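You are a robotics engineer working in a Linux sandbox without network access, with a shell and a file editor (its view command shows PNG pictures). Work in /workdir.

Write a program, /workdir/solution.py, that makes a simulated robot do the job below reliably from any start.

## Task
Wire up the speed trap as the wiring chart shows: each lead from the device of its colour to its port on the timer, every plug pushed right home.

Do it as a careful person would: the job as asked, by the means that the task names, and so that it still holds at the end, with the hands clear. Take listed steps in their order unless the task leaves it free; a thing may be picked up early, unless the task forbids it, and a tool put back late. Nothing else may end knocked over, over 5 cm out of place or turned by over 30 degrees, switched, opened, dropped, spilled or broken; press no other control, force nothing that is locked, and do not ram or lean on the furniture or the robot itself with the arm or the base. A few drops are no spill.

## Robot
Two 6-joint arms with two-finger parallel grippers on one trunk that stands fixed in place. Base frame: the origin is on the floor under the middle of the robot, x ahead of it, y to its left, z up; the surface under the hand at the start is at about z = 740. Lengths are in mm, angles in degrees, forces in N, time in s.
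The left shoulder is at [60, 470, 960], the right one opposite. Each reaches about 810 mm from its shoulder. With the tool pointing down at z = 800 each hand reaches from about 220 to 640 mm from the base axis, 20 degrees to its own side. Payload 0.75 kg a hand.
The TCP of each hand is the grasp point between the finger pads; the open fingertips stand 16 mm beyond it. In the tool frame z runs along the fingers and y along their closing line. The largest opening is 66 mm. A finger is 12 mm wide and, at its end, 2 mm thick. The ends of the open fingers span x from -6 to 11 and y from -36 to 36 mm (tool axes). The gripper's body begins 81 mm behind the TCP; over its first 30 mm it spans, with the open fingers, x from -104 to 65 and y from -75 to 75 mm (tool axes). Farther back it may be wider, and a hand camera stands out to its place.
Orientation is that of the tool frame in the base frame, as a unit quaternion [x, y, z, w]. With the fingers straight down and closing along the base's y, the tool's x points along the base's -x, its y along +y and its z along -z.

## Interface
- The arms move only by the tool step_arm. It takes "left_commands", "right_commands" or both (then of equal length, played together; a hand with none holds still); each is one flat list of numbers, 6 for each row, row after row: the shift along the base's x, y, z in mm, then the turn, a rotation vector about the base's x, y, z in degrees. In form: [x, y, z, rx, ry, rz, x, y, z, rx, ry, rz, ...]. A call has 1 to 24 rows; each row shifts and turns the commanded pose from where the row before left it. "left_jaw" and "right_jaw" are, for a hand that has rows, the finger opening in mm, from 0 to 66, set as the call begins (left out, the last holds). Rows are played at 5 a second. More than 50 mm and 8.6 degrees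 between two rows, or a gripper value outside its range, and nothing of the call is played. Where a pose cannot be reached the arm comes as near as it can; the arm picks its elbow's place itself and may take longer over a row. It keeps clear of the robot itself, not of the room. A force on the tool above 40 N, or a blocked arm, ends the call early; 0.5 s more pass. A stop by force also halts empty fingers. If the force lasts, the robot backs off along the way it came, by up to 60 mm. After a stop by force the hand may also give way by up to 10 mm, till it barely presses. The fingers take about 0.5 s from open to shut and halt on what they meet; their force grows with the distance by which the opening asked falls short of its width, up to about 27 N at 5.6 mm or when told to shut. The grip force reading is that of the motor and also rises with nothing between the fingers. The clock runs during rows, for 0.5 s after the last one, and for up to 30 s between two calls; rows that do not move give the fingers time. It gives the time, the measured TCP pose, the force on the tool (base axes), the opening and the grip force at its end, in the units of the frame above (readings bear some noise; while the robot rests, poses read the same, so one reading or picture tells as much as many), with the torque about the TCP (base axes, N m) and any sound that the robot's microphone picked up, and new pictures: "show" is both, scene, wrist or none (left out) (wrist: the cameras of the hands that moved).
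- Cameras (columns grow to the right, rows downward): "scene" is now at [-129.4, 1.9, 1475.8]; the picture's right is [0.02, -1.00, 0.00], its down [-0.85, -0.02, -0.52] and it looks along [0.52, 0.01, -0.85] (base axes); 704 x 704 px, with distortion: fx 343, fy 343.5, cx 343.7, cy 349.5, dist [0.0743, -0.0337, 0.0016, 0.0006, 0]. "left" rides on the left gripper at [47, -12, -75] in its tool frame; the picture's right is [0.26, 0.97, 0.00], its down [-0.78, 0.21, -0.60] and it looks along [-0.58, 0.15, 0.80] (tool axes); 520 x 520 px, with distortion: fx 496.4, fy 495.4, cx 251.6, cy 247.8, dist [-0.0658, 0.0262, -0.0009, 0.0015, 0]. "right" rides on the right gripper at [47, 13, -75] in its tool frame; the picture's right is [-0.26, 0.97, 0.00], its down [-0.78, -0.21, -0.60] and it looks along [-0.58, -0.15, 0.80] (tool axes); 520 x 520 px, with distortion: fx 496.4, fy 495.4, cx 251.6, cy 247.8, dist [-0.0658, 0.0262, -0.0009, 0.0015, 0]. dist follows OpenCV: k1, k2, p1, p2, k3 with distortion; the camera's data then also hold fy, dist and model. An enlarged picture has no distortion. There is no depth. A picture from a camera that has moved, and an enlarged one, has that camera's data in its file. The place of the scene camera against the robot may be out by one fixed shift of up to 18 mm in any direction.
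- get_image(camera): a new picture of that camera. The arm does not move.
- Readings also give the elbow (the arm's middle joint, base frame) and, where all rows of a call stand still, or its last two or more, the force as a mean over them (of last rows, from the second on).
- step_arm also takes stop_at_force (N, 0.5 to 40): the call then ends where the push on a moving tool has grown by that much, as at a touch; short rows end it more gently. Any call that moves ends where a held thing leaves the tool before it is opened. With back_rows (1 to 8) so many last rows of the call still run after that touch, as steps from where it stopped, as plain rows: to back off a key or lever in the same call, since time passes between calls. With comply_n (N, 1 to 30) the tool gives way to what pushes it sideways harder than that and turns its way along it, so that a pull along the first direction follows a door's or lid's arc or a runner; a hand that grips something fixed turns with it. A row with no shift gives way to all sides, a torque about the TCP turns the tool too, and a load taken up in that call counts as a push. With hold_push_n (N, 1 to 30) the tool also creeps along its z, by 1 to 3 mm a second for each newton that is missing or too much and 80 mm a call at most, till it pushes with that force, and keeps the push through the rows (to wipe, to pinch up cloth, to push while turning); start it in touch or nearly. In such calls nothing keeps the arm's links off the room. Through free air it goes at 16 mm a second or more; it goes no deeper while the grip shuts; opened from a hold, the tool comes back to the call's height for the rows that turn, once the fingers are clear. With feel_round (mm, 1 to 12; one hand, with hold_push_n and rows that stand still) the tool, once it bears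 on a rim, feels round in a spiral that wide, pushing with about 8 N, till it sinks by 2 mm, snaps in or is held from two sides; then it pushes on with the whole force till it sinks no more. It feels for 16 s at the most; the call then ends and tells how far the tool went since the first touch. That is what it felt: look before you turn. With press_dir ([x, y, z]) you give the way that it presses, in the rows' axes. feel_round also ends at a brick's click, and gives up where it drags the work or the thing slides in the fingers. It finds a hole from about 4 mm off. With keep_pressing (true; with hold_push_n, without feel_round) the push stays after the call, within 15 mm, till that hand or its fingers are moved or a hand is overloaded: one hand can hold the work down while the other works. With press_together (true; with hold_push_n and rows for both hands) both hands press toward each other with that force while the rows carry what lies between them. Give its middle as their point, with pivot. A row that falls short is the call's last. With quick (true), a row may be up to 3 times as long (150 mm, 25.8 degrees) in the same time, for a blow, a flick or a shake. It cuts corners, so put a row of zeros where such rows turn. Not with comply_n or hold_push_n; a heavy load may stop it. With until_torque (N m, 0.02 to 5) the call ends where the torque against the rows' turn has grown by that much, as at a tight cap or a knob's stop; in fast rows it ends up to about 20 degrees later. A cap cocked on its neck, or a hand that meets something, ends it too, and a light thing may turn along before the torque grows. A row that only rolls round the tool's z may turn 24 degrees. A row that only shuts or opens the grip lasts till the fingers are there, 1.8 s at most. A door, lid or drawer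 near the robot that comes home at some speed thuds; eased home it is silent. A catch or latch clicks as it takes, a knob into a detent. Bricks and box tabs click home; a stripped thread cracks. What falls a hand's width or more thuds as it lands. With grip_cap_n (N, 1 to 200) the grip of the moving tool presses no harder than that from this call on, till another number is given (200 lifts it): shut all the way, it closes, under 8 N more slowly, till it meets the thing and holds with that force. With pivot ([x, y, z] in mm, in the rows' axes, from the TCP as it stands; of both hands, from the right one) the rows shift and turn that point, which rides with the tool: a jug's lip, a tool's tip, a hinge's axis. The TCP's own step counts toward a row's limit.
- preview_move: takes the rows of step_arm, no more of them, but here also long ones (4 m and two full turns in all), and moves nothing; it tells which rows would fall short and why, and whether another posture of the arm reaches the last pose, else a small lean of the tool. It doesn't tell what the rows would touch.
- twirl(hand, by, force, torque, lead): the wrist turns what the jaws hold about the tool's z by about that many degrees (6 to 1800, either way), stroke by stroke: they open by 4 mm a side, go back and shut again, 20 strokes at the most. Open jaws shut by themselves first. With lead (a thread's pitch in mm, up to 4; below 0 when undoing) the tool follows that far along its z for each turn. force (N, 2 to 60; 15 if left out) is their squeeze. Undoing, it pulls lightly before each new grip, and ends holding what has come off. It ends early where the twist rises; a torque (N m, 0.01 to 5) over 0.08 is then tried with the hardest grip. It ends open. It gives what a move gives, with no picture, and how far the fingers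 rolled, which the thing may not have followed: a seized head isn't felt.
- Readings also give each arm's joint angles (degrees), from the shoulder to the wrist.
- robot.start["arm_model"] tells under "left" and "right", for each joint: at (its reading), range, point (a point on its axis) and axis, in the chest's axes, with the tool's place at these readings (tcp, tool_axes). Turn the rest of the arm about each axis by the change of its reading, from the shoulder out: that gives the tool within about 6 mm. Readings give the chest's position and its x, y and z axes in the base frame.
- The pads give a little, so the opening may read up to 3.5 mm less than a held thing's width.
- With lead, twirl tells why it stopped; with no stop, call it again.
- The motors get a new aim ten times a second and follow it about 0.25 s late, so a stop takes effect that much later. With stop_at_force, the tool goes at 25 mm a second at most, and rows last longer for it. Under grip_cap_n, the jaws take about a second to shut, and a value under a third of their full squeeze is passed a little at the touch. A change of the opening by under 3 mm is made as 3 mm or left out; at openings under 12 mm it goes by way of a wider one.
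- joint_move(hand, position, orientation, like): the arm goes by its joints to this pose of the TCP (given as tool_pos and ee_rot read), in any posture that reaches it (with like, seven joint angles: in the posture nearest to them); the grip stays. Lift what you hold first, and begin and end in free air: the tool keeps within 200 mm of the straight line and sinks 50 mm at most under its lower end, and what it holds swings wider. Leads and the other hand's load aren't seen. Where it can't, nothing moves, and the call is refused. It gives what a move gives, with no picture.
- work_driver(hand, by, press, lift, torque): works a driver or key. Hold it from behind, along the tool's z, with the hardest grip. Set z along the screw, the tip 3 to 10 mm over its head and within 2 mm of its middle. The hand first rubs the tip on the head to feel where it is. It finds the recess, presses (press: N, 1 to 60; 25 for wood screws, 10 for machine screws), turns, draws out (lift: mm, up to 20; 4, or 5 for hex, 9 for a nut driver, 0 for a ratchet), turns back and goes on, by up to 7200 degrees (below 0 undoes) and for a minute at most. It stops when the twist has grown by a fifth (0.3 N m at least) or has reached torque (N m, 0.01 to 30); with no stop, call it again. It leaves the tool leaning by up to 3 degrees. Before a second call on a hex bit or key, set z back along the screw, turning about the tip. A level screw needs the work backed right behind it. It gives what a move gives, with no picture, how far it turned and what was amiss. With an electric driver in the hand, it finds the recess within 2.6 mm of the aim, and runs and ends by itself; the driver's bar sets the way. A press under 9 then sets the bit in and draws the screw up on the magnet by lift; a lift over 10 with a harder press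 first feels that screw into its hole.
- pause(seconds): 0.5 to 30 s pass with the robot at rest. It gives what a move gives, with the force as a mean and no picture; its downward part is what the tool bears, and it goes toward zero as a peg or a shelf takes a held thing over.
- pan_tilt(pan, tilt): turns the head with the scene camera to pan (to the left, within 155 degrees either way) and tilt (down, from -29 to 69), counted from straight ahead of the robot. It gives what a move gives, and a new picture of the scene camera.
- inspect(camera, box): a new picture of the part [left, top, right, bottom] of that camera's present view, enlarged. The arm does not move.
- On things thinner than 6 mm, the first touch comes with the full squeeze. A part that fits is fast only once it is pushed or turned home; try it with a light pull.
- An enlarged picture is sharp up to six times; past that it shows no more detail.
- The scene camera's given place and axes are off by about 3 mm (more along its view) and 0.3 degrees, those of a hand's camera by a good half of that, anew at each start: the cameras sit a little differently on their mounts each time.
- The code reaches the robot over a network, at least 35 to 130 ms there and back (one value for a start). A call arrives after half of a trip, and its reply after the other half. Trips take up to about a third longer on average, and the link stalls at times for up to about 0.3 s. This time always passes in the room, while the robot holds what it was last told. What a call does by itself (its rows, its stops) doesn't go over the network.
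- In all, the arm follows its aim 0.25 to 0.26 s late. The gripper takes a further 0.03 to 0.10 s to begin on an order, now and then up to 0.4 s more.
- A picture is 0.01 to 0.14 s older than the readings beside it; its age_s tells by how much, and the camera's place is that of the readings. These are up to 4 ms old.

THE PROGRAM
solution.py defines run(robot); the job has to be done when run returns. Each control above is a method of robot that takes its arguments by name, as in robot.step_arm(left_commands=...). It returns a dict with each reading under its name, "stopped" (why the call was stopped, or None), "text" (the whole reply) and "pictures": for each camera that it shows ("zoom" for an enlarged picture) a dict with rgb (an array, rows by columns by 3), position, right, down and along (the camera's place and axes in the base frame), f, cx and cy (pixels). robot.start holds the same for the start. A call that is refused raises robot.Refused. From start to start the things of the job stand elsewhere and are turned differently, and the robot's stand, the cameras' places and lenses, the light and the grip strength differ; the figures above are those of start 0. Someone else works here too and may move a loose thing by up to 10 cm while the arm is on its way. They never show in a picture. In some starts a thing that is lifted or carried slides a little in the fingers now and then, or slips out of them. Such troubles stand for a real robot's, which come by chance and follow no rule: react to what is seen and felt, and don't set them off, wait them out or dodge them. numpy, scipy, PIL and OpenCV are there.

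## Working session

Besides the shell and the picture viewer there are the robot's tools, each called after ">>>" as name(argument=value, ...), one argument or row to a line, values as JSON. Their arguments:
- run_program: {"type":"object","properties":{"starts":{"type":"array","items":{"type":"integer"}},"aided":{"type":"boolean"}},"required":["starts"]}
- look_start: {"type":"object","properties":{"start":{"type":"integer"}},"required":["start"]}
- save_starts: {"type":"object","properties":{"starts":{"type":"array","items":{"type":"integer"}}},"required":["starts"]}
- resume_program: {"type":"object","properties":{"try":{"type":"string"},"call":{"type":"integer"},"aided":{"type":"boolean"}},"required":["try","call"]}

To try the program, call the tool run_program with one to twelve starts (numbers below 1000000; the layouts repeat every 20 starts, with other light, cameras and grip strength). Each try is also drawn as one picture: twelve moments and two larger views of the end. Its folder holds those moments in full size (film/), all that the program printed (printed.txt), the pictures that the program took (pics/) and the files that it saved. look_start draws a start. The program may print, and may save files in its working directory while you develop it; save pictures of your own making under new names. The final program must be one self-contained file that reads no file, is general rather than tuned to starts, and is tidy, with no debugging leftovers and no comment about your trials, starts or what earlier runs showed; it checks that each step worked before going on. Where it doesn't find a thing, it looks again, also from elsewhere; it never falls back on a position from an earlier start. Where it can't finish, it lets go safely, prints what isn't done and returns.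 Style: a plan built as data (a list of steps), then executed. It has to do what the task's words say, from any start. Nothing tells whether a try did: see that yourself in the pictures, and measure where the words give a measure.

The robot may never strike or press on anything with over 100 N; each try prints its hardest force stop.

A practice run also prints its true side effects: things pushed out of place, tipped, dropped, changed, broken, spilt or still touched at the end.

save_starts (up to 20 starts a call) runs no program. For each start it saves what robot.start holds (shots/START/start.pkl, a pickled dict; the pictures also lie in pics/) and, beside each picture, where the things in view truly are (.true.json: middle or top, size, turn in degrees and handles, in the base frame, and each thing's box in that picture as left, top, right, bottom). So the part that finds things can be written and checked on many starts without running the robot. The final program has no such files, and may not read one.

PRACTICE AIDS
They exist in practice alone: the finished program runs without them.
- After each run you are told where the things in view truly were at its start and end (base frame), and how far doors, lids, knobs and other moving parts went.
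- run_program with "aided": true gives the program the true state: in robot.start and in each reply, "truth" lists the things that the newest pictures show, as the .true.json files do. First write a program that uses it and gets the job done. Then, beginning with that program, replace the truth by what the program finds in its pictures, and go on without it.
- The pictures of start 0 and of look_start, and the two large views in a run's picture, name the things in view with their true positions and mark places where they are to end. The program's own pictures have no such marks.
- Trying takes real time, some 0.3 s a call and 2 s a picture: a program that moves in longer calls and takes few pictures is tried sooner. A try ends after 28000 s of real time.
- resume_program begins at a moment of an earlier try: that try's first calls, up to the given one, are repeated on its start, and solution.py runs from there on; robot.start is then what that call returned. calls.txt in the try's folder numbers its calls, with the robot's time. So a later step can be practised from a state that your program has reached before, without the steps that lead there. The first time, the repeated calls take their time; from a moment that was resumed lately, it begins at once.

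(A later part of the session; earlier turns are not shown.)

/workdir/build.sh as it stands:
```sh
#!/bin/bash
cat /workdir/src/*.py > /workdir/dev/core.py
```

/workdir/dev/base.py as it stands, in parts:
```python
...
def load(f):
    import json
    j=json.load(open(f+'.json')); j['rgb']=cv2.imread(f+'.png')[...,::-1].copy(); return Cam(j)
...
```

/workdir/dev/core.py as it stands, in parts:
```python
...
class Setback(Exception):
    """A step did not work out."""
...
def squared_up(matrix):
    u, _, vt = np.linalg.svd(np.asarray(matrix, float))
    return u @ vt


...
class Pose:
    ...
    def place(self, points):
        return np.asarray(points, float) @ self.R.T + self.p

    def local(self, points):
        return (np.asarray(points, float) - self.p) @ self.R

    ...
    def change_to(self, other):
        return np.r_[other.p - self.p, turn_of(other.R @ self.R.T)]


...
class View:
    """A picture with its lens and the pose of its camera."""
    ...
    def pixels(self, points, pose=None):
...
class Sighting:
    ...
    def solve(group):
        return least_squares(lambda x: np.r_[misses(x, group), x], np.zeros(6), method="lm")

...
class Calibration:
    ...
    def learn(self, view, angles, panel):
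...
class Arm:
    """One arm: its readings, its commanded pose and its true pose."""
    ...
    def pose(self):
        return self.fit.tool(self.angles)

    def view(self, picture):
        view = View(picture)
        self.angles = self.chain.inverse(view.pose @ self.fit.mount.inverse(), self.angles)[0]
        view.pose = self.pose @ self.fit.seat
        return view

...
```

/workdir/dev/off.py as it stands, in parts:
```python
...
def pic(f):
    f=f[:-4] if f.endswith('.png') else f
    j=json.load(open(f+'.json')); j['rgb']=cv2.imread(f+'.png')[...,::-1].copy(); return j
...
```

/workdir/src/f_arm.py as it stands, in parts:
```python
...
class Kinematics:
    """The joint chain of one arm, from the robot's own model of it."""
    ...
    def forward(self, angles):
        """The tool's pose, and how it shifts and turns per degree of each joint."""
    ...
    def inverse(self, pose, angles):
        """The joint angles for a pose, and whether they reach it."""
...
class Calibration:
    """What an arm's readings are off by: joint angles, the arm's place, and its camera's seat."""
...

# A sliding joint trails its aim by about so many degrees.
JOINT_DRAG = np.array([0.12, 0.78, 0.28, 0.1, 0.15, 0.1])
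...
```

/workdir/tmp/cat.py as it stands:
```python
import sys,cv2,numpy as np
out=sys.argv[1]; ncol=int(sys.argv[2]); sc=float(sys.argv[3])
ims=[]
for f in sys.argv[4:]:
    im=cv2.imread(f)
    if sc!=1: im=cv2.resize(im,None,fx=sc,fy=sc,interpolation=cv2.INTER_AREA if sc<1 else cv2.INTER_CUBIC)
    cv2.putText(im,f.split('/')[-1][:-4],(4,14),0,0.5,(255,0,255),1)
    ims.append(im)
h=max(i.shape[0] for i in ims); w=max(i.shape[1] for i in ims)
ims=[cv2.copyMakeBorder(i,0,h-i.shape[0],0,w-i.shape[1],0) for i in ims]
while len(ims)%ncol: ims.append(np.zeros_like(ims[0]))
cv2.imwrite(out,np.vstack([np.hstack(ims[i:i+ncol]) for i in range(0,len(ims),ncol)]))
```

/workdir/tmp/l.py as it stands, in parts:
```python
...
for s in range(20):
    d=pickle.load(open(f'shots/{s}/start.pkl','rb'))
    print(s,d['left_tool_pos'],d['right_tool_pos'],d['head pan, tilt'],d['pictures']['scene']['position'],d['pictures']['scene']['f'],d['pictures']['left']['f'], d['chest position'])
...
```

View /workdir/runs/003_start0/pics/002_zoom.png

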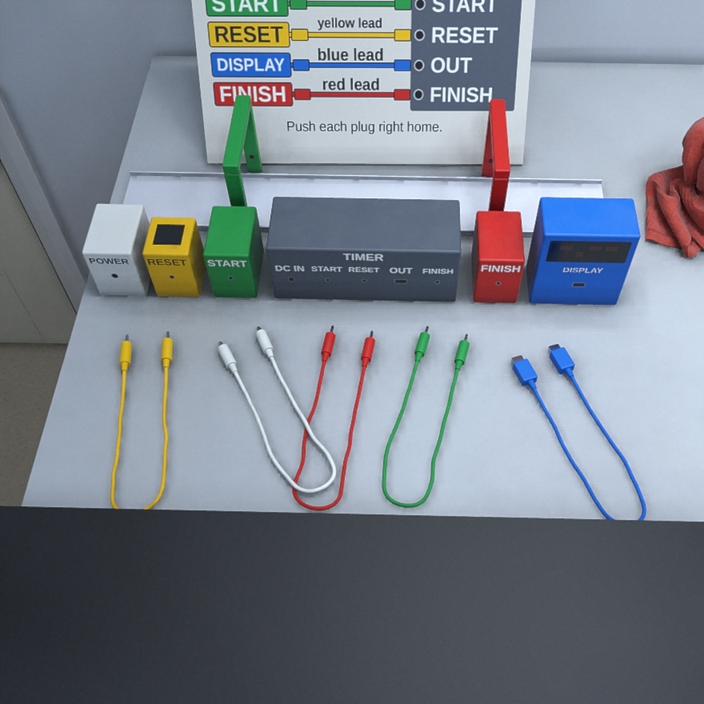

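```bash
cd /workdir && cat solution.py; cat tmp/t4.py; cat runs/003_start0/truth.json | head -c 2500; echo; cat runs/003_start0/calls.txt; ls runs; cat runs/017_start0/calls.txt | head -20
```

```text
import sys; sys.path.insert(0,'/workdir/dev')
from off import *
def run(robot):
    rng=np.random.default_rng(int(robot.start['left_tool_pos'][0]*10)); log=[]
    for side in ('left','right'):
        A=Arm(robot,side); n=0
        while n<14:
            P=np.array([rng.uniform(300,440),A.sign*rng.uniform(-30,380),rng.uniform(835,850)]); yaw,tilt,roll=rng.uniform(-20,30)*A.sign,rng.uniform(14,22),0
            q,ok=A.fit.angles(Pose(P,tool_axes(yaw,tilt,roll)),A.angles)
            if not ok or q[2]<48 or q[4]<18: continue
            n+=1
            for k in range(5):
                b=A.angles.copy(); sp=30 if k==0 else rng.choice([3,10])
                try: A.go(Pose(P+rng.uniform(-10,10,3),tool_axes(yaw+rng.uniform(-1,1),tilt+rng.uniform(-1,1),roll)),speed=sp,jaw=30)
                except Setback: continue
                log.append((side,k,sp,b,A.angles.copy(),A.chain.inverse(A.aim,A.angles)[0],A.chain.forward(A.angles)[1],A.force.copy(),A.read))
        A.go(Pose(np.array([300,A.sign*420,950.]),tool_axes(0,15)))
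    pickle.dump(log,open('log.pkl','wb'))
import sys; sys.path.insert(0,'dev')
from off import *
P=pickle.load(open('tmp/panels.pkl','rb'))
ims=[]
for s in map(int,sys.argv[1:]):
    d=surveys()[s]; pn=P[s]
    vs=[vw(f) for f in sorted(glob.glob(d+'/pics/*zoom.png'))[1:]]
    pts=grid(pn.frame.place([10,380,6]),-pn.left/2,-pn.inward/2,1400,440)
    ims.append(mosaic(vs,pts)[0])
save(ims,1)
[{"name": "white lead", "centre": [321.0, 124.0, 745.0], "corners": [[246.0, 99.0, 746.0], [263.0, 69.0, 747.0], [416.0, 149.0, 746.0], [395.0, 188.0, 746.0]], "top_z": 747.0}, {"name": "white plug", "centre": [414.0, 198.0, 746.0], "size": [12.0, 12.0, 48.0], "yaw": -61.0, "tilt": 90, "foot_top_z": [740.0, 752.0]}, {"name": "white plug", "centre": [436.0, 158.0, 746.0], "size": [12.0, 12.0, 48.0], "yaw": -65.0, "tilt": 90, "foot_top_z": [740.0, 752.0]}, {"name": "green lead", "centre": [317.0, -17.0, 742.0], "corners": [[237.0, -19.0, 742.0], [405.0, -61.0, 746.0], [415.0, -16.0, 746.0], [245.0, 14.0, 742.0]], "top_z": 746.0}, {"name": "green plug", "centre": [439.0, -21.0, 746.0], "size": [12.0, 12.0, 52.0], "yaw": -103.0, "tilt": 90, "foot_top_z": [740.0, 752.0]}, {"name": "green plug", "centre": [428.0, -66.0, 746.0], "size": [12.0, 12.0, 52.0], "yaw": -103.0, "tilt": 90, "foot_top_z": [740.0, 752.0]}, {"name": "yellow lead", "centre": [302.0, 276.0, 742.0], "corners": [[222.0, 286.0, 742.0], [229.0, 250.0, 742.0], [399.0, 265.0, 746.0], [393.0, 311.0, 746.0]], "top_z": 746.0}, {"name": "yellow plug", "centre": [417.0, 313.0, 746.0], "size": [12.0, 12.0, 52.0], "yaw": -83.0, "tilt": 90, "foot_top_z": [740.0, 752.0]}, {"name": "yellow plug", "centre": [423.0, 268.0, 746.0], "size": [12.0, 12.0, 52.0], "yaw": -83.0, "tilt": 90, "foot_top_z": [740.0, 752.0]}, {"name": "blue lead", "centre":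 [301.0, -201.0, 742.0], "corners": [[220.0, -216.0, 742.0], [228.0, -244.0, 742.0], [398.0, -186.0, 746.0], [380.0, -143.0, 746.0]], "top_z": 746.0}, {"name": "blue plug", "centre": [400.0, -135.0, 746.0], "size": [18.0, 12.0, 47.0], "yaw": -68.0, "tilt": 90, "foot_top_z": [740.0, 752.0]}, {"name": "blue plug", "centre": [418.0, -178.0, 746.0], "size": [18.0, 12.0, 47.0], "yaw": -68.0, "tilt": 90, "foot_top_z": [740.0, 752.0]}, {"name": "red lead", "centre": [314.0, 78.0, 742.0], "corners": [[235.0, 66.0, 742.0], [406.0, 43.0, 746.0], [412.0, 89.0, 746.0], [236.0, 103.0, 742.0]], "top_z": 746.0}, {"name": "red plug", "centre": [436.0, 86.0, 746.0], "size": [12.0, 12.0, 52.0], "yaw": -97.0, "tilt": 90, "foot_top_z": [740.0, 752.0]}, {"name": "red plug", "centre": [430.0, 40.0, 746.0], "size": [12.0, 12.0, 52.0], "yaw": -98.0, "tilt": 90, "foot_top_z": [740.0, 752.0]}]
1 2.9 s step_arm
2 3.1 s inspect
3 3.2 s inspect
4 3.3 s inspect
5 3.5 s inspect
002_start0
003_start0
003_start1
003_start2
003_start3
003_start4
003_start5
003_start6
003_start7
003_start8
003_start9
004_start10
004_start12
004_start13
004_start14
004_start16
004_start17
004_start18
004_start19
005_start0
006_start0
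007_start0
008_start0
009_start0
009_start3
010_start0
010_start4
011_start0
012_start0
013_start0
013_start23
014_start0
015_start0
016_start1
016_start2
017_start1
017_start2
017_start34cat: runs/017_start0/calls.txt: No such file or directory
```

```bash
cd /workdir && cat tmp/t7.py; ls runs/010_start0 runs/010_start0/pics runs/015_start0/pics runs/007_start0/pics; python3 -c "
import pickle
l=pickle.load(open('runs/010_start0/log.pkl','rb')); print(len(l)); print([type(x) for x in l[0]] if not isinstance(l[0],dict) else l[0].keys())"; python3 tmp/cat.py tmp/a.png 4 0.5 $(ls runs/015_start0/pics/*left.png | head -8)
```

```text
import sys; sys.path.insert(0,'dev')
from off import *
for d in ('runs/010_start0','runs/010_start4'):
  s=int(d.split('start')[1]); pn=pickle.load(open('tmp/panels.pkl','rb'))[s]
  log,ctl,st=pickle.load(open(d+'/log.pkl','rb'))
  class Rb: start=st
  for sd in ('left','right'):
    A=Arm(Rb,sd); data=[]
    for side,tag,read,q,p in log:
        if side!=sd: continue
        v=View(p); mount=read.inverse()@v.pose
        doubt=np.array([10,10,10,4,4,4.]) if tag=='first' else np.array([4,4,4,2,2,2.])
        pose,g=locate_tool(v,pn,mount,read.nudged(A.error),doubt)
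        if tag=='first': A.error=read.change_to(pose)
        data.append((tag,read,q,mount,g,v))
    def H(read,q,flex):
        J=A.chain.forward(q)[1]
        T=np.kron(np.eye(2),read.R)
        cols=[J,np.eye(6)[:,:3],T]
        if flex: cols.append(J*(J[2]/5))
        return np.hstack(cols)
    for flex in (0,1):
        sig=np.r_[[2.]*6,[15]*3,[1.2]*3,[.3]*3,[.5]*6*flex]
        def fit(D):
            def res(x):
                r=[x/sig]
                for tag,read,q,mount,g,v in D:
                    cam=read.nudged(H(read,q,flex)@x)@mount
                    if g: r+= [((v.pixels(np.array([a.point for a in g]),cam)-[a.pixel for a in g])/v.pixels_per_mm(g[0].point)/.4).ravel()]
                return np.concatenate(r)
            sol=least_squares(res,np.zeros(len(sig)),loss='soft_l1'); return sol.x,sol.fun[len(sig):]*.4
        x,r=fit(data); print(s,sd,flex,'rms mm %.2f max %.1f'%(r.std(),np.abs(r).max()),x)
    for tag,read,q,mount,g,v in data:
        if tag=='obs': 
            e=H(read,q,1)@x; pose,g=locate_tool(v,pn,mount,read.nudged(e),np.array([3,3,3,1,1,1.])); print('   obs pred',e,len(g),read.change_to(pose)-e)
runs/007_start0/pics:
000_left.json
000_left.png
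000_right.json
000_right.png
000_scene.json
000_scene.png
010_left.json
010_left.png
011_zoom.json
011_zoom.png
018_left.json
018_left.png
019_right.json
019_right.png
020_zoom.json
020_zoom.png
021_zoom.json
021_zoom.png

runs/010_start0:
calls.txt
film
film.png
log.pkl
pics
printed.txt
solution.py

runs/010_start0/pics:
000_left.json
000_left.png
000_right.json
000_right.png
000_scene.json
000_scene.png
002_left.json
002_left.png
004_left.json
004_left.png
007_left.json
007_left.png
009_left.json
009_left.png
012_left.json
012_left.png
014_left.json
014_left.png
016_left.json
016_left.png
019_left.json
019_left.png
021_left.json
021_left.png
024_left.json
024_left.png
026_left.json
026_left.png
028_left.json
028_left.png
031_left.json
031_left.png
033_left.json
033_left.png
036_left.json
036_left.png
038_left.json
038_left.png
040_left.json
040_left.png
043_left.json
043_left.png
045_left.json
045_left.png
048_left.json
048_left.png
050_left.json
050_left.png
116_left.json
116_left.png
118_left.json
118_left.png
121_left.json
121_left.png
123_left.json
123_left.png
127_right.json
127_right.png
129_right.json
129_right.png
131_right.json
131_right.png
133_right.json
133_right.png
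136_right.json
136_right.png
138_right.json
138_right.png
140_right.json
140_right.png
142_right.json
142_right.png
145_right.json
145_right.png
147_right.json
147_right.png
149_right.json
149_right.png
151_right.json
151_right.png
153_right.json
153_right.png
156_right.json
156_right.png
158_right.json
158_right.png
160_right.json
160_right.png
219_right.json
219_right.png
222_right.json
222_right.png
224_right.json
224_right.png
226_right.json
226_right.png

runs/015_start0/pics:
000_left.json
000_left.png
000_right.json
000_right.png
000_scene.json
000_scene.png
002_left.json
002_left.png
005_left.json
005_left.png
006_zoom.json
006_zoom.png
008_left.json
008_left.png
009_zoom.json
009_zoom.png
012_left.json
012_left.png
013_zoom.json
013_zoom.png
015_left.json
015_left.png
016_zoom.json
016_zoom.png
019_left.json
019_left.png
020_zoom.json
020_zoom.png
022_left.json
022_left.png
023_zoom.json
023_zoom.png
027_right.json
027_right.png
029_right.json
029_right.png
031_zoom.json
031_zoom.png
033_right.json
033_right.png
034_zoom.json
034_zoom.png
037_right.json
037_right.png
038_zoom.json
038_zoom.pngTraceback (most recent call last):
  File "<string>", line 3, in <module>
    l=pickle.load(open('runs/010_start0/log.pkl','rb')); print(len(l)); print([type(x) for x in l[0]] if not isinstance(l[0],dict) else l[0].keys())
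ModuleNotFoundError: No module named 'core'
```

View /workdir/tmp/a.png

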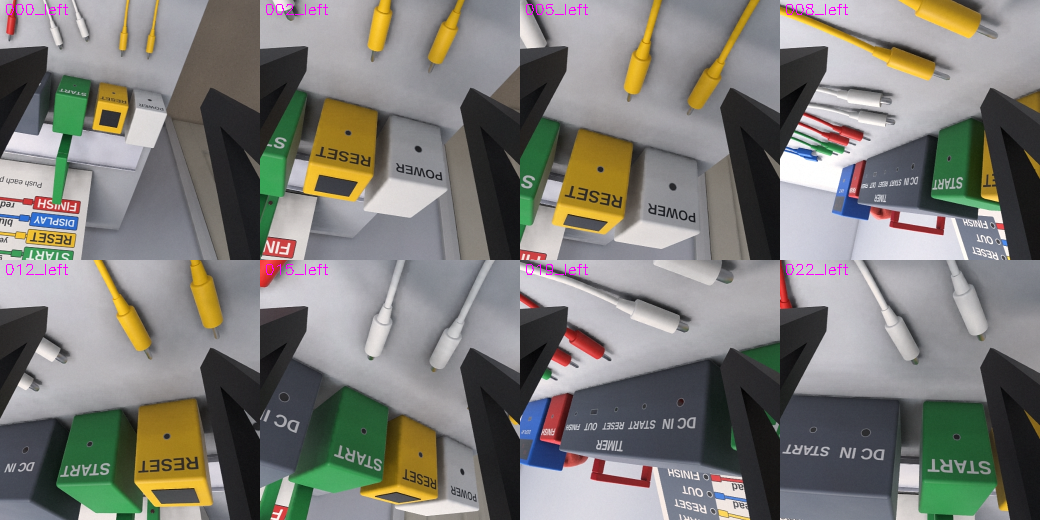

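```bash
cd /workdir && ./build.sh && cat > tmp/t10.py <<'E'
import sys; sys.path.insert(0,'dev')
from off import *
for d in ('runs/010_start0','runs/010_start4','runs/015_start0'):
  s=int(d.split('start')[1]); pn=pickle.load(open('tmp/panels.pkl','rb'))[s]
  class Rb: start=pickle.load(open(f'shots/{s}/start.pkl','rb'))
  for sd in ('left','right'):
    A=Arm(Rb,sd)
    for f in sorted(glob.glob(f'{d}/pics/*_{sd}.png'))[:40:2]:
        t=time.time(); v=A.view(pic(f)); g=v.pose; n=A.fit.learn(v,A.angles,pn)
        print(f[5:],n,g.change_to(v.pose),'left',(A.pose@A.fit.seat).change_to(v.pose),'%.1fs'%(time.time()-t))
    print(A.fit.mean)
E
python3 tmp/t10.py
```

```text
010_start0/pics/000_left.png 6 [12.05  1.64 -6.59  1.45  0.49 -1.1 ] left [ 0.03 -0.01 -0.07  0.01 -0.01 -0.01] 0.5s
010_start0/pics/004_left.png 2 [ 6.48 -1.97 -0.12  0.33  0.02  0.46] left [ 0.06 -0.01  0.02  0.01 -0.02 -0.01] 0.1s
010_start0/pics/009_left.png 5 [ 0.95 -0.81 -0.48 -0.14  0.17  0.02] left [-0.01 -0.05 -0.07 -0.03  0.02 -0.01] 0.2s
010_start0/pics/014_left.png 2 [ 0.15  0.5   0.12  0.06 -0.15  0.01] left [ 0.07  0.08  0.12  0.02 -0.03  0.02] 0.1s
010_start0/pics/019_left.png 4 [ 0.74  0.86  0.11 -0.23 -0.05 -0.19] left [ 0.18  0.08  0.03 -0.05 -0.01 -0.03] 0.1s
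010_start0/pics/024_left.png 2 [-0.09 -0.06  0.1   0.    0.04  0.  ] left [-0.04 -0.01  0.03  0.    0.01  0.  ] 0.2s
010_start0/pics/028_left.png 4 [-0.25 -0.24 -0.   -0.12 -0.07 -0.05] left [ 0.01 -0.16  0.06 -0.05 -0.01 -0.03] 0.3s
010_start0/pics/033_left.png 5 [-0.65 -0.27 -0.15 -0.07 -0.02 -0.1 ] left [-0.18 -0.16  0.   -0.03  0.02 -0.05] 0.3s
010_start0/pics/038_left.png 4 [ 0.17 -0.42 -0.06 -0.04  0.06 -0.03] left [ 0.1  -0.25 -0.08 -0.04  0.02 -0.04] 0.2s
010_start0/pics/043_left.png 8 [-0.1   0.44  0.35 -0.16 -0.01 -0.14] left [ 0.05  0.09  0.09 -0.07 -0.01 -0.04] 0.3s
010_start0/pics/048_left.png 5 [ 0.2   0.11  0.27  0.    0.01 -0.01] left [ 0.08  0.07  0.13  0.   -0.01  0.  ] 0.2s
010_start0/pics/116_left.png 2 [ 0.15  0.13  0.2   0.04 -0.03  0.01] left [ 0.07  0.07  0.12  0.03 -0.03  0.01] 0.1s
010_start0/pics/121_left.png 5 [ 0.17  0.04 -0.11 -0.    0.02  0.  ] left [ 0.12  0.03 -0.1  -0.    0.01  0.  ] 0.2s
[ 0.3  -0.19 -0.26 -0.76  1.85 -0.92 16.76 -0.17 -7.75 -0.6   0.2   1.28  0.22 -0.1  -0.05]
010_start0/pics/000_right.png 0 [0. 0. 0. 0. 0. 0.] left [0. 0. 0. 0. 0. 0.] 0.4s
010_start0/pics/129_right.png 0 [0. 0. 0. 0. 0. 0.] left [0. 0. 0. 0. 0. 0.] 0.2s
010_start0/pics/133_right.png 0 [0. 0. 0. 0. 0. 0.] left [0. 0. 0. 0. 0. 0.] 0.2s
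010_start0/pics/138_right.png 0 [0. 0. 0. 0. 0. 0.] left [0. 0. 0. 0. 0. 0.] 0.2s
010_start0/pics/142_right.png 5 [11.3   4.02 -1.77  0.01  0.17 -0.83] left [ 0.02  0.02 -0.   -0.    0.   -0.  ] 0.3s
010_start0/pics/147_right.png 2 [ 0.3  -0.68 -0.42 -0.01 -0.39  0.02] left [ 0.06 -0.06  0.11  0.   -0.03 -0.01] 0.2s
010_start0/pics/151_right.png 6 [-0.09 -0.12 -0.52  0.16 -0.48 -0.1 ] left [ 0.08 -0.08  0.11  0.04 -0.03 -0.02] 0.3s
010_start0/pics/156_right.png 5 [-0.51 -0.89 -0.15  0.07 -0.29  0.13] left [-0.01 -0.1   0.12  0.   -0.04 -0.  ] 0.3s
010_start0/pics/160_right.png 3 [-0.45  0.04 -0.86 -0.06  0.06 -0.01] left [-0.08 -0.03 -0.2  -0.02  0.05 -0.  ] 0.2s
010_start0/pics/222_right.png 10 [-0.4  -0.   -0.2  -0.05 -0.05  0.15] left [-0.06  0.01  0.02 -0.03 -0.    0.04] 0.6s
010_start0/pics/226_right.png 12 [ 0.27  0.38 -0.02  0.01  0.01  0.06] left [ 0.05  0.14  0.   -0.   -0.    0.02] 0.4s
[ 0.35 -0.08 -0.18 -1.52  0.1   1.98 10.1   0.79 -5.43 -0.44  0.56  0.73  0.13  0.06  0.07]
010_start4/pics/000_left.png 0 [0. 0. 0. 0. 0. 0.] left [0. 0. 0. 0. 0. 0.] 0.4s
010_start4/pics/004_left.png 4 [  0.8  -16.86   0.35   2.34   0.1   -4.31] left [-0.18 -0.1  -0.1   0.01  0.02 -0.01] 0.1s
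010_start4/pics/009_left.png 6 [-1.53 -0.28 -1.74  0.34 -0.08  0.53] left [-0.04  0.09 -0.13  0.01  0.04  0.04] 0.2s
010_start4/pics/014_left.png 4 [ 0.33 -1.11  0.53 -0.02  0.27 -0.04] left [ 0.08 -0.17 -0.07  0.01  0.   -0.03] 0.2s
010_start4/pics/019_left.png 4 [-0.71 -1.67 -0.54 -0.05 -0.09 -0.  ] left [-0.03 -0.22  0.02  0.    0.   -0.05] 0.2s
010_start4/pics/023_left.png 4 [-0.4  -0.1   0.01  0.    0.05 -0.06] left [-0.11 -0.04 -0.01  0.02  0.02 -0.01] 0.2s
010_start4/pics/028_left.png 6 [-0.26  0.46  0.08 -0.05  0.1   0.01] left [-0.07  0.12 -0.05 -0.03  0.03  0.05] 0.3s
010_start4/pics/033_left.png 8 [ 0.47  0.49 -0.05 -0.14 -0.03  0.43] left [ 0.17  0.39 -0.04 -0.11 -0.    0.25] 0.3s
010_start4/pics/037_left.png 4 [-0.14  0.17 -0.29  0.06  0.11  0.01] left [-0.06  0.11 -0.2   0.04  0.06  0.01] 0.2s
010_start4/pics/042_left.png 7 [-0.3  -0.28  0.03 -0.04 -0.   -0.11] left [-0.05 -0.17  0.02 -0.01 -0.   -0.07] 0.4s
010_start4/pics/047_left.png 5 [-0.03 -0.12  0.    0.01  0.03 -0.04] left [-0.02 -0.1  -0.01  0.01  0.01 -0.03] 0.3s
010_start4/pics/115_left.png 2 [ 0.12 -0.23  0.03 -0.03  0.   -0.03] left [ 0.04 -0.12  0.   -0.02 -0.01 -0.03] 0.1s
010_start4/pics/120_left.png 5 [ 0.1   0.26 -0.31  0.04 -0.06 -0.12] left [ 0.16  0.07 -0.13  0.04 -0.01 -0.07] 0.2s
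[  1.2    0.36  -0.1   -3.97   0.51   0.54   4.05 -18.21   0.51   0.32  -0.95  -1.89  -0.09   0.12   0.08]
010_start4/pics/000_right.png 8 [  0.79 -15.4    0.69   2.12   1.8   -2.7 ] left [-0.09  0.01 -0.18  0.02 -0.01 -0.  ] 0.4s
010_start4/pics/128_right.png 2 [-0.36 -0.97  0.73 -0.    0.12 -0.04] left [-0.01 -0.02  0.01 -0.   -0.   -0.01] 0.1s
010_start4/pics/132_right.png 0 [0. 0. 0. 0. 0. 0.] left [0. 0. 0. 0. 0. 0.] 0.1s
010_start4/pics/137_right.png 2 [-0.08 -0.32 -0.36 -0.02 -0.08  0.  ] left [ 0.01 -0.04 -0.06 -0.01  0.01 -0.01] 0.2s
010_start4/pics/141_right.png 5 [ 0.07  0.5  -0.25  0.07  0.04 -0.14] left [-0.01  0.07 -0.08  0.03  0.03 -0.01] 0.3s
010_start4/pics/146_right.png 4 [ 0.22 -0.08 -0.12  0.06  0.01  0.05] left [ 0.07  0.01 -0.06  0.03  0.01  0.01] 0.2s
010_start4/pics/150_right.png 4 [-0.26  0.02 -0.07  0.01  0.05  0.04] left [-0.09  0.07 -0.04 -0.    0.03  0.02] 0.3s
010_start4/pics/155_right.png 4 [-0.42 -0.25  0.01  0.02 -0.02 -0.  ] left [-0.09 -0.05  0.03  0.   -0.   -0.02] 0.2s
010_start4/pics/159_right.png 4 [ 0.01 -0.15 -0.14  0.02  0.04 -0.03] left [ 0.01 -0.1  -0.09  0.01  0.02 -0.03] 0.3s
010_start4/pics/221_right.png 9 [ 0.99 -0.66 -0.28 -0.02 -0.26 -0.07] left [ 0.13 -0.09  0.04  0.01 -0.04 -0.03] 0.5s
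010_start4/pics/225_right.png 12 [-0.29 -0.12 -0.08 -0.09 -0.02 -0.22] left [-0.05 -0.06 -0.08 -0.04  0.01 -0.11] 0.5s
[ -1.09   0.09  -0.26   2.86  -0.76   1.69  -3.77 -17.25  -1.96  -0.89   0.07  -0.16  -0.03  -0.1   -0.04]
015_start0/pics/000_left.png 6 [12.05  1.64 -6.59  1.45  0.49 -1.1 ] left [ 0.03 -0.01 -0.07  0.01 -0.01 -0.01] 0.4s
015_start0/pics/005_left.png 4 [ 7.88 -2.44 -0.07  0.12  0.1   0.48] left [ 0.12 -0.04 -0.04 -0.03  0.01 -0.02] 0.1s
015_start0/pics/012_left.png 5 [-1.06  0.01 -0.06 -0.02  0.06 -0.15] left [-0.12 -0.05 -0.02 -0.    0.03 -0.03] 0.3s
015_start0/pics/019_left.png 11 [-0.46  0.28 -0.4  -0.15 -0.27 -0.17] left [-0.09  0.09  0.07 -0.02 -0.03 -0.04] 0.4s
[ 0.38 -0.14 -0.38 -0.7   1.95 -0.88 16.96  0.51 -8.84 -0.82  0.32  0.31  0.06 -0.07 -0.02]
015_start0/pics/000_right.png 0 [0. 0. 0. 0. 0. 0.] left [0. 0. 0. 0. 0. 0.] 0.5s
015_start0/pics/029_right.png 7 [13.39  1.56 -3.22  0.11 -0.06 -0.26] left [ 0.02  0.02 -0.01  0.    0.01  0.  ] 0.3s
015_start0/pics/037_right.png 9 [-1.93  1.5  -0.33 -0.81  0.02 -0.37] left [-0.15  0.1   0.04 -0.09  0.03  0.01] 0.4s
[ 0.28  0.13  0.18 -1.19 -0.28  1.75 12.38  1.72 -1.94  0.33  0.47  0.65  0.12  0.07  0.05]
```

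```bash
cd /workdir && cat > tmp/t11.py <<'E'
import sys; sys.path.insert(0,'dev')
from off import *
for d in glob.glob('runs/017_start*/log.pkl'):
  L=pickle.load(open(d,'rb'))
  for sd in ('left','right'):
    R=[l for l in L if l[0]==sd]; A=[];b=[]
    for p,l in zip(R,R[1:]):
        if l[1]==0: continue
        def row(l):
            J=l[6].copy(); J[:3]=np.degrees(J[:3])/1000
            return np.linalg.inv(J.T)[:3]*np.radians(l[5]-l[4])
        A.append(row(l)-row(p)); b.append(l[7]-p[7])
    A=np.vstack(A); b=np.concatenate(b); x=np.linalg.lstsq(A,b,rcond=None)[0]
    print(d,sd,x,'res',(A@x-b).std(),b.std())
E
python3 tmp/t11.py; grep -h -i -A3 "hold_push\|feel" runs/00[5-9]*/printed.txt | cut -c1-600 | head -20; grep -l hold_push runs/*/solution.py
```

```text
runs/017_start2/log.pkl left [ -6.47 -51.46 -63.62 -36.1   11.93   9.89] res 1.0842725174473902 3.7221128133563433
runs/017_start2/log.pkl right [ -9.08 -44.27 -77.72 -38.98  72.67  21.86] res 1.602478724192875 4.495622989411498
runs/017_start1/log.pkl left [-23.2  -53.75 -55.18  17.65  -6.55  -0.34] res 1.3157294453944517 3.9256933451042655
runs/017_start1/log.pkl right [ -4.05 -45.11 -67.49  -3.39  21.68  -1.22] res 1.11470471631262 3.2605243429438935
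runs/008_start0/solution.py
```

```bash
cd /workdir && cat runs/008_start0/solution.py; cut -c1-700 runs/008_start0/printed.txt | head -40; grep -n "commanded" -r runs/*/printed.txt | cut -c1-400 | head -5
```

```text
import sys; sys.path.insert(0,'/workdir/dev')
from base import *
import json
def run(robot):
    L,Rr=Arm(robot,'left'),Arm(robot,'right')
    port=np.array([506,270,774.])
    print(L.p)
    r=L.go(L.cp,wait=5,hold_push_n=15,feel_round=4,press_dir=[1,0,0]); print(r['text'])
    wzoom(robot,Rr,port-[20,0,0],50); wzoom(robot,L,port-[5,0,0],100)
    r=L.go(L.cp,wait=10,hold_push_n=25,press_dir=[1,0,0]); print(L.p,L.F,r['stopped'],r['text'].split('\n')[-1])
    wzoom(robot,Rr,port-[20,0,0],50)
    r=L.go(L.cp,wait=3,jaw=26); print(L.p,L.F,r['stopped'],r['text'].split('\n')[-1])
    wzoom(robot,Rr,port-[20,0,0],50)
    r=L.go(L.cp+[-15,0,40]); wzoom(robot,Rr,port-[20,0,0],50); robot.get_image(camera='left')
[459.3 269.7 784.3]
t: 36.9
left_tool_pos: [470.4, 263.8, 778.4]
left_ee_rot: [0.015, 0.993, -0.001, 0.119]
left_ft_force: [-6.6, -2.4, 1.5]
left_mean force: [-11.83, 1.72, 0.25]
left_torque: [0.04, 0.05, -0.06]
left_gripper_width: 10.6
left_grip_force: 27.0
left_joint angles: [29.4, 31.2, 0.0, 104.2, -11.8, 33.1, 36.8]
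left_elbow: [239.9, 368.8, 1186.1]
right_tool_pos: [438.1, 26.7, 826.9]
right_ee_rot: [-0.601, 0.742, 0.195, 0.223]
right_ft_force: [-0.5, -1.4, 0.4]
right_mean force: [-1.03, -1.0, 0.77]
right_torque: [-0.01, 0.04, 0.04]
right_gripper_width: 65.9
right_grip_force: 0.1
right_joint angles: [47.0, 46.2, 0.0, 70.2, 30.3, 37.8, -51.0]
right_elbow: [236.1, -281.0, 1125.1]
left joints allow a turn about the tool's z of: [210.0, -140.0]
the left tool went since the first touch: [2.4, -3.4, -4.0]
chest position: [-0.2, -0.1, 960.0]
chest axes: [[1.0, 0.0, 0.0002], [0.0, 1.0, 0.0], [-0.0002, 0.0, 1.0]]
head pan, tilt: [1.4, 58.6]
[477.6 263.3 766.2] [-27.3   5.8  -0.8] None head pan, tilt: [1.4, 58.6]
[488.8 262.7 772. ] [-17.9   0.6  -3.5] None head pan, tilt: [1.4, 58.6]
runs/006_start0/printed.txt:10: t 17.6 cmd [417.44 262.64 746.15] err [-3.74  3.06 13.05] rot [ 1.02 -0.83 -1.24] F [-6.7  3.4 11.1] w 28.8 g 0.0 stopped in row 2 (left hand): the force on the tool passed its limit at 40 N (the readings are from after the stop); the commanded pose is now the measured one 
```

```bash
cd /workdir && python3 - <<'E'
import re
s=open('src/f_arm.py').read()
i=s.index('# A sliding joint trails')
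s=s[:i]+'''# A sliding joint trails its aim by about so many degrees, and gives so much to the arm's weight.
JOINT_DRAG = np.array([0.12, 0.73, 0.3, 0.1, 0.15, 0.1])
JOINT_GIVE = np.array([0.0, 0.3, 0.4, 0.0, 0.0, 0.0])
BIG_JOINTS = np.array([1.0, 1.0, 1.0, 0.0, 0.0, 0.0])
STILL = np.zeros(6)


class Arm:
    """One arm: its readings, its commanded pose and its true pose."""

    def __init__(self, robot, side):
        self.robot, self.side = robot, side
        self.sign = 1 if side == "left" else -1
        start = robot.start
        chest = Pose(np.array(start["chest position"]), squared_up(np.array(start["chest axes"]).T))
        self.chain = Kinematics(start["arm_model"][side], chest)
        self.take(start)
        self.aim = self.read
        self.bias = -JOINT_GIVE * self.chain.forward(self.angles)[1][2]
        self.lens = View(start["pictures"][side])
        self.fit = Calibration(self.chain, self.read.inverse() @ self.lens.pose)

    def take(self, reply):
        self.read = Pose(np.array(reply[f"{self.side}_tool_pos"], float),
                         Rotation.from_quat(reply[f"{self.side}_ee_rot"]).as_matrix())
        rounded = np.array(reply[f"{self.side}_joint angles"])[self.chain.joints]
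        tool, jacobian = self.chain.forward(rounded)
        self.angles = rounded + np.linalg.solve(jacobian.T @ jacobian + np.eye(6), jacobian.T @ tool.change_to(self.read))
        self.force = np.array(reply[f"{self.side}_ft_force"], float)
        self.width = reply[f"{self.side}_gripper_width"]

    @property
    def pose(self):
        return self.fit.tool(self.angles)

    def view(self, picture):
        view = View(picture)
        view.pose = self.pose @ self.fit.seat @ (self.read @ self.fit.mount).inverse() @ view.pose
        return view

    def look(self):
        picture = self.robot.get_image(camera=self.side)["pictures"][self.side]
        self.read = View(picture).pose @ self.fit.mount.inverse()
        self.angles = self.chain.inverse(self.read, self.angles)[0]
        return self.view(picture)

    def zoom(self, point, half_width):
        camera = self.pose @ self.fit.seat
        half = max(half_width * self.lens.focal[0] / camera.local(point)[2], self.lens.size[0] / 12)
        middle = np.clip(self.lens.pixels(point, camera), half, self.lens.size - half)
        box = [int(value) for value in np.r_[middle - half, middle + half]]
        reply = self.robot.inspect(camera=self.side, box=box)
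        return self.view(reply["pictures"]["zoom"])

    def sag(self, angles):
        return self.bias + JOINT_GIVE * self.chain.forward(angles)[1][2]

    def rows_to(self, angles, speed):
        aim = self.chain.forward(angles + self.sag(angles))[0]
        change, self.aim = self.aim.change_to(aim), aim
        count = max(1, math.ceil(np.linalg.norm(change[:3]) / speed), math.ceil(np.linalg.norm(change[3:]) / 7))
        return [change / count] * count

    def play(self, rows, jaw=None, **options):
        if jaw is not None:
            options[f"{self.side}_jaw"] = float(jaw)
        for first in range(0, len(rows), 24):
            flat = [float(value) for row in rows[first:first + 24] for value in row]
            reply = self.robot.step_arm(**{f"{self.side}_commands": flat}, **options)
            self.take(reply)
            if "commanded pose is now the measured" in reply["text"]:
                self.aim = self.read
                break
        return reply

    def learn_sag(self, before, led, trust):
        """Each joint that has slid shows how far from its aim it rests."""
        moved, lag = self.angles - before, led - self.angles
        slack = JOINT_DRAG + 0.1
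        self.bias += trust * np.where(np.abs(moved) > 0.08, lag - np.sign(moved) * JOINT_DRAG,
                                      lag - np.clip(lag, -slack, slack))

    def angles_for(self, pose, near=None):
        angles, reached = self.fit.angles(pose, self.angles if near is None else near)
        if not reached:
            raise Setback(f"the {self.side} hand cannot reach there")
        return angles

    def go(self, *poses, speed=40.0, jaw=None, rest=1, trust=0.8, **options):
        """Moves through true poses, each joint's aim leading it by its drag, and rests there."""
        goals = [self.angles]
        for pose in poses:
            goals.append(self.angles_for(pose, goals[-1]))
        rows = []
        for before, goal in zip(goals, goals[1:]):
            led = goal + JOINT_DRAG * np.clip((goal - before) / 0.1, -1, 1)
            rows += self.rows_to(led, speed)
        reply = self.play(rows + [STILL] * rest, jaw, **options)
        if not reply["stopped"]:
            self.learn_sag(before, led, trust)
        return reply

    def relax(self, jaw=None):
        self.play(self.rows_to(self.angles, 40.0) + [STILL], jaw)

    def point_jacobian(self, point):
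        jacobian = self.chain.forward(self.angles + self.fit.mean[:6])[1]
        jacobian[:3] += np.radians(np.cross(jacobian[3:].T, self.pose.R @ point)).T
        return jacobian

    def glide(self, point, goal, way, trust=0.4):
        """One small step of a point of the tool along a way. The wrist, which moves in jerks, keeps its aim."""
        before, jacobian = self.angles, self.point_jacobian(point)[:3, :3]
        step = np.linalg.solve(jacobian, goal - self.pose.place(point))
        onward = np.sign(np.linalg.solve(jacobian, way))
        onward[0] = np.clip(step[0] / 0.05, -1, 1)
        led = self.chain.inverse(self.aim, before)[0] - self.sag(before)
        led[:3] = before[:3] + step + JOINT_DRAG[:3] * onward
        reply = self.play(self.rows_to(led, 40.0))
        self.learn_sag(before, led, trust * BIG_JOINTS)
        return reply


'''
open('src/f_arm.py','w').write(s)
E
cat runs/007_start0/pics/020_zoom.json; echo; cat runs/007_start0/pics/019_right.json; python3 tmp/cat.py tmp/a.png 2 1 runs/007_start0/pics/0{18,19,20,21}*.png
```

```text
{"position": [409.3, -49.4, 863.7], "right": [-0.9018, 0.3993, 0.1655], "down": [0.2809, 0.2506, 0.9264], "along": [0.3284, 0.882, -0.3382], "f": 2564.6, "cx": -74.1, "cy": 102.5, "age_s": 0.029}
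{"position": [409.3, -49.4, 863.7], "right": [-0.9018, 0.3993, 0.1655], "down": [0.2809, 0.2506, 0.9264], "along": [0.3284, 0.882, -0.3382], "f": 496.4, "cx": 251.6, "cy": 247.8, "fy": 495.4, "dist": [-0.0658, 0.0262, -0.0009, 0.0015, 0], "model": "radial", "age_s": 0.042}
```

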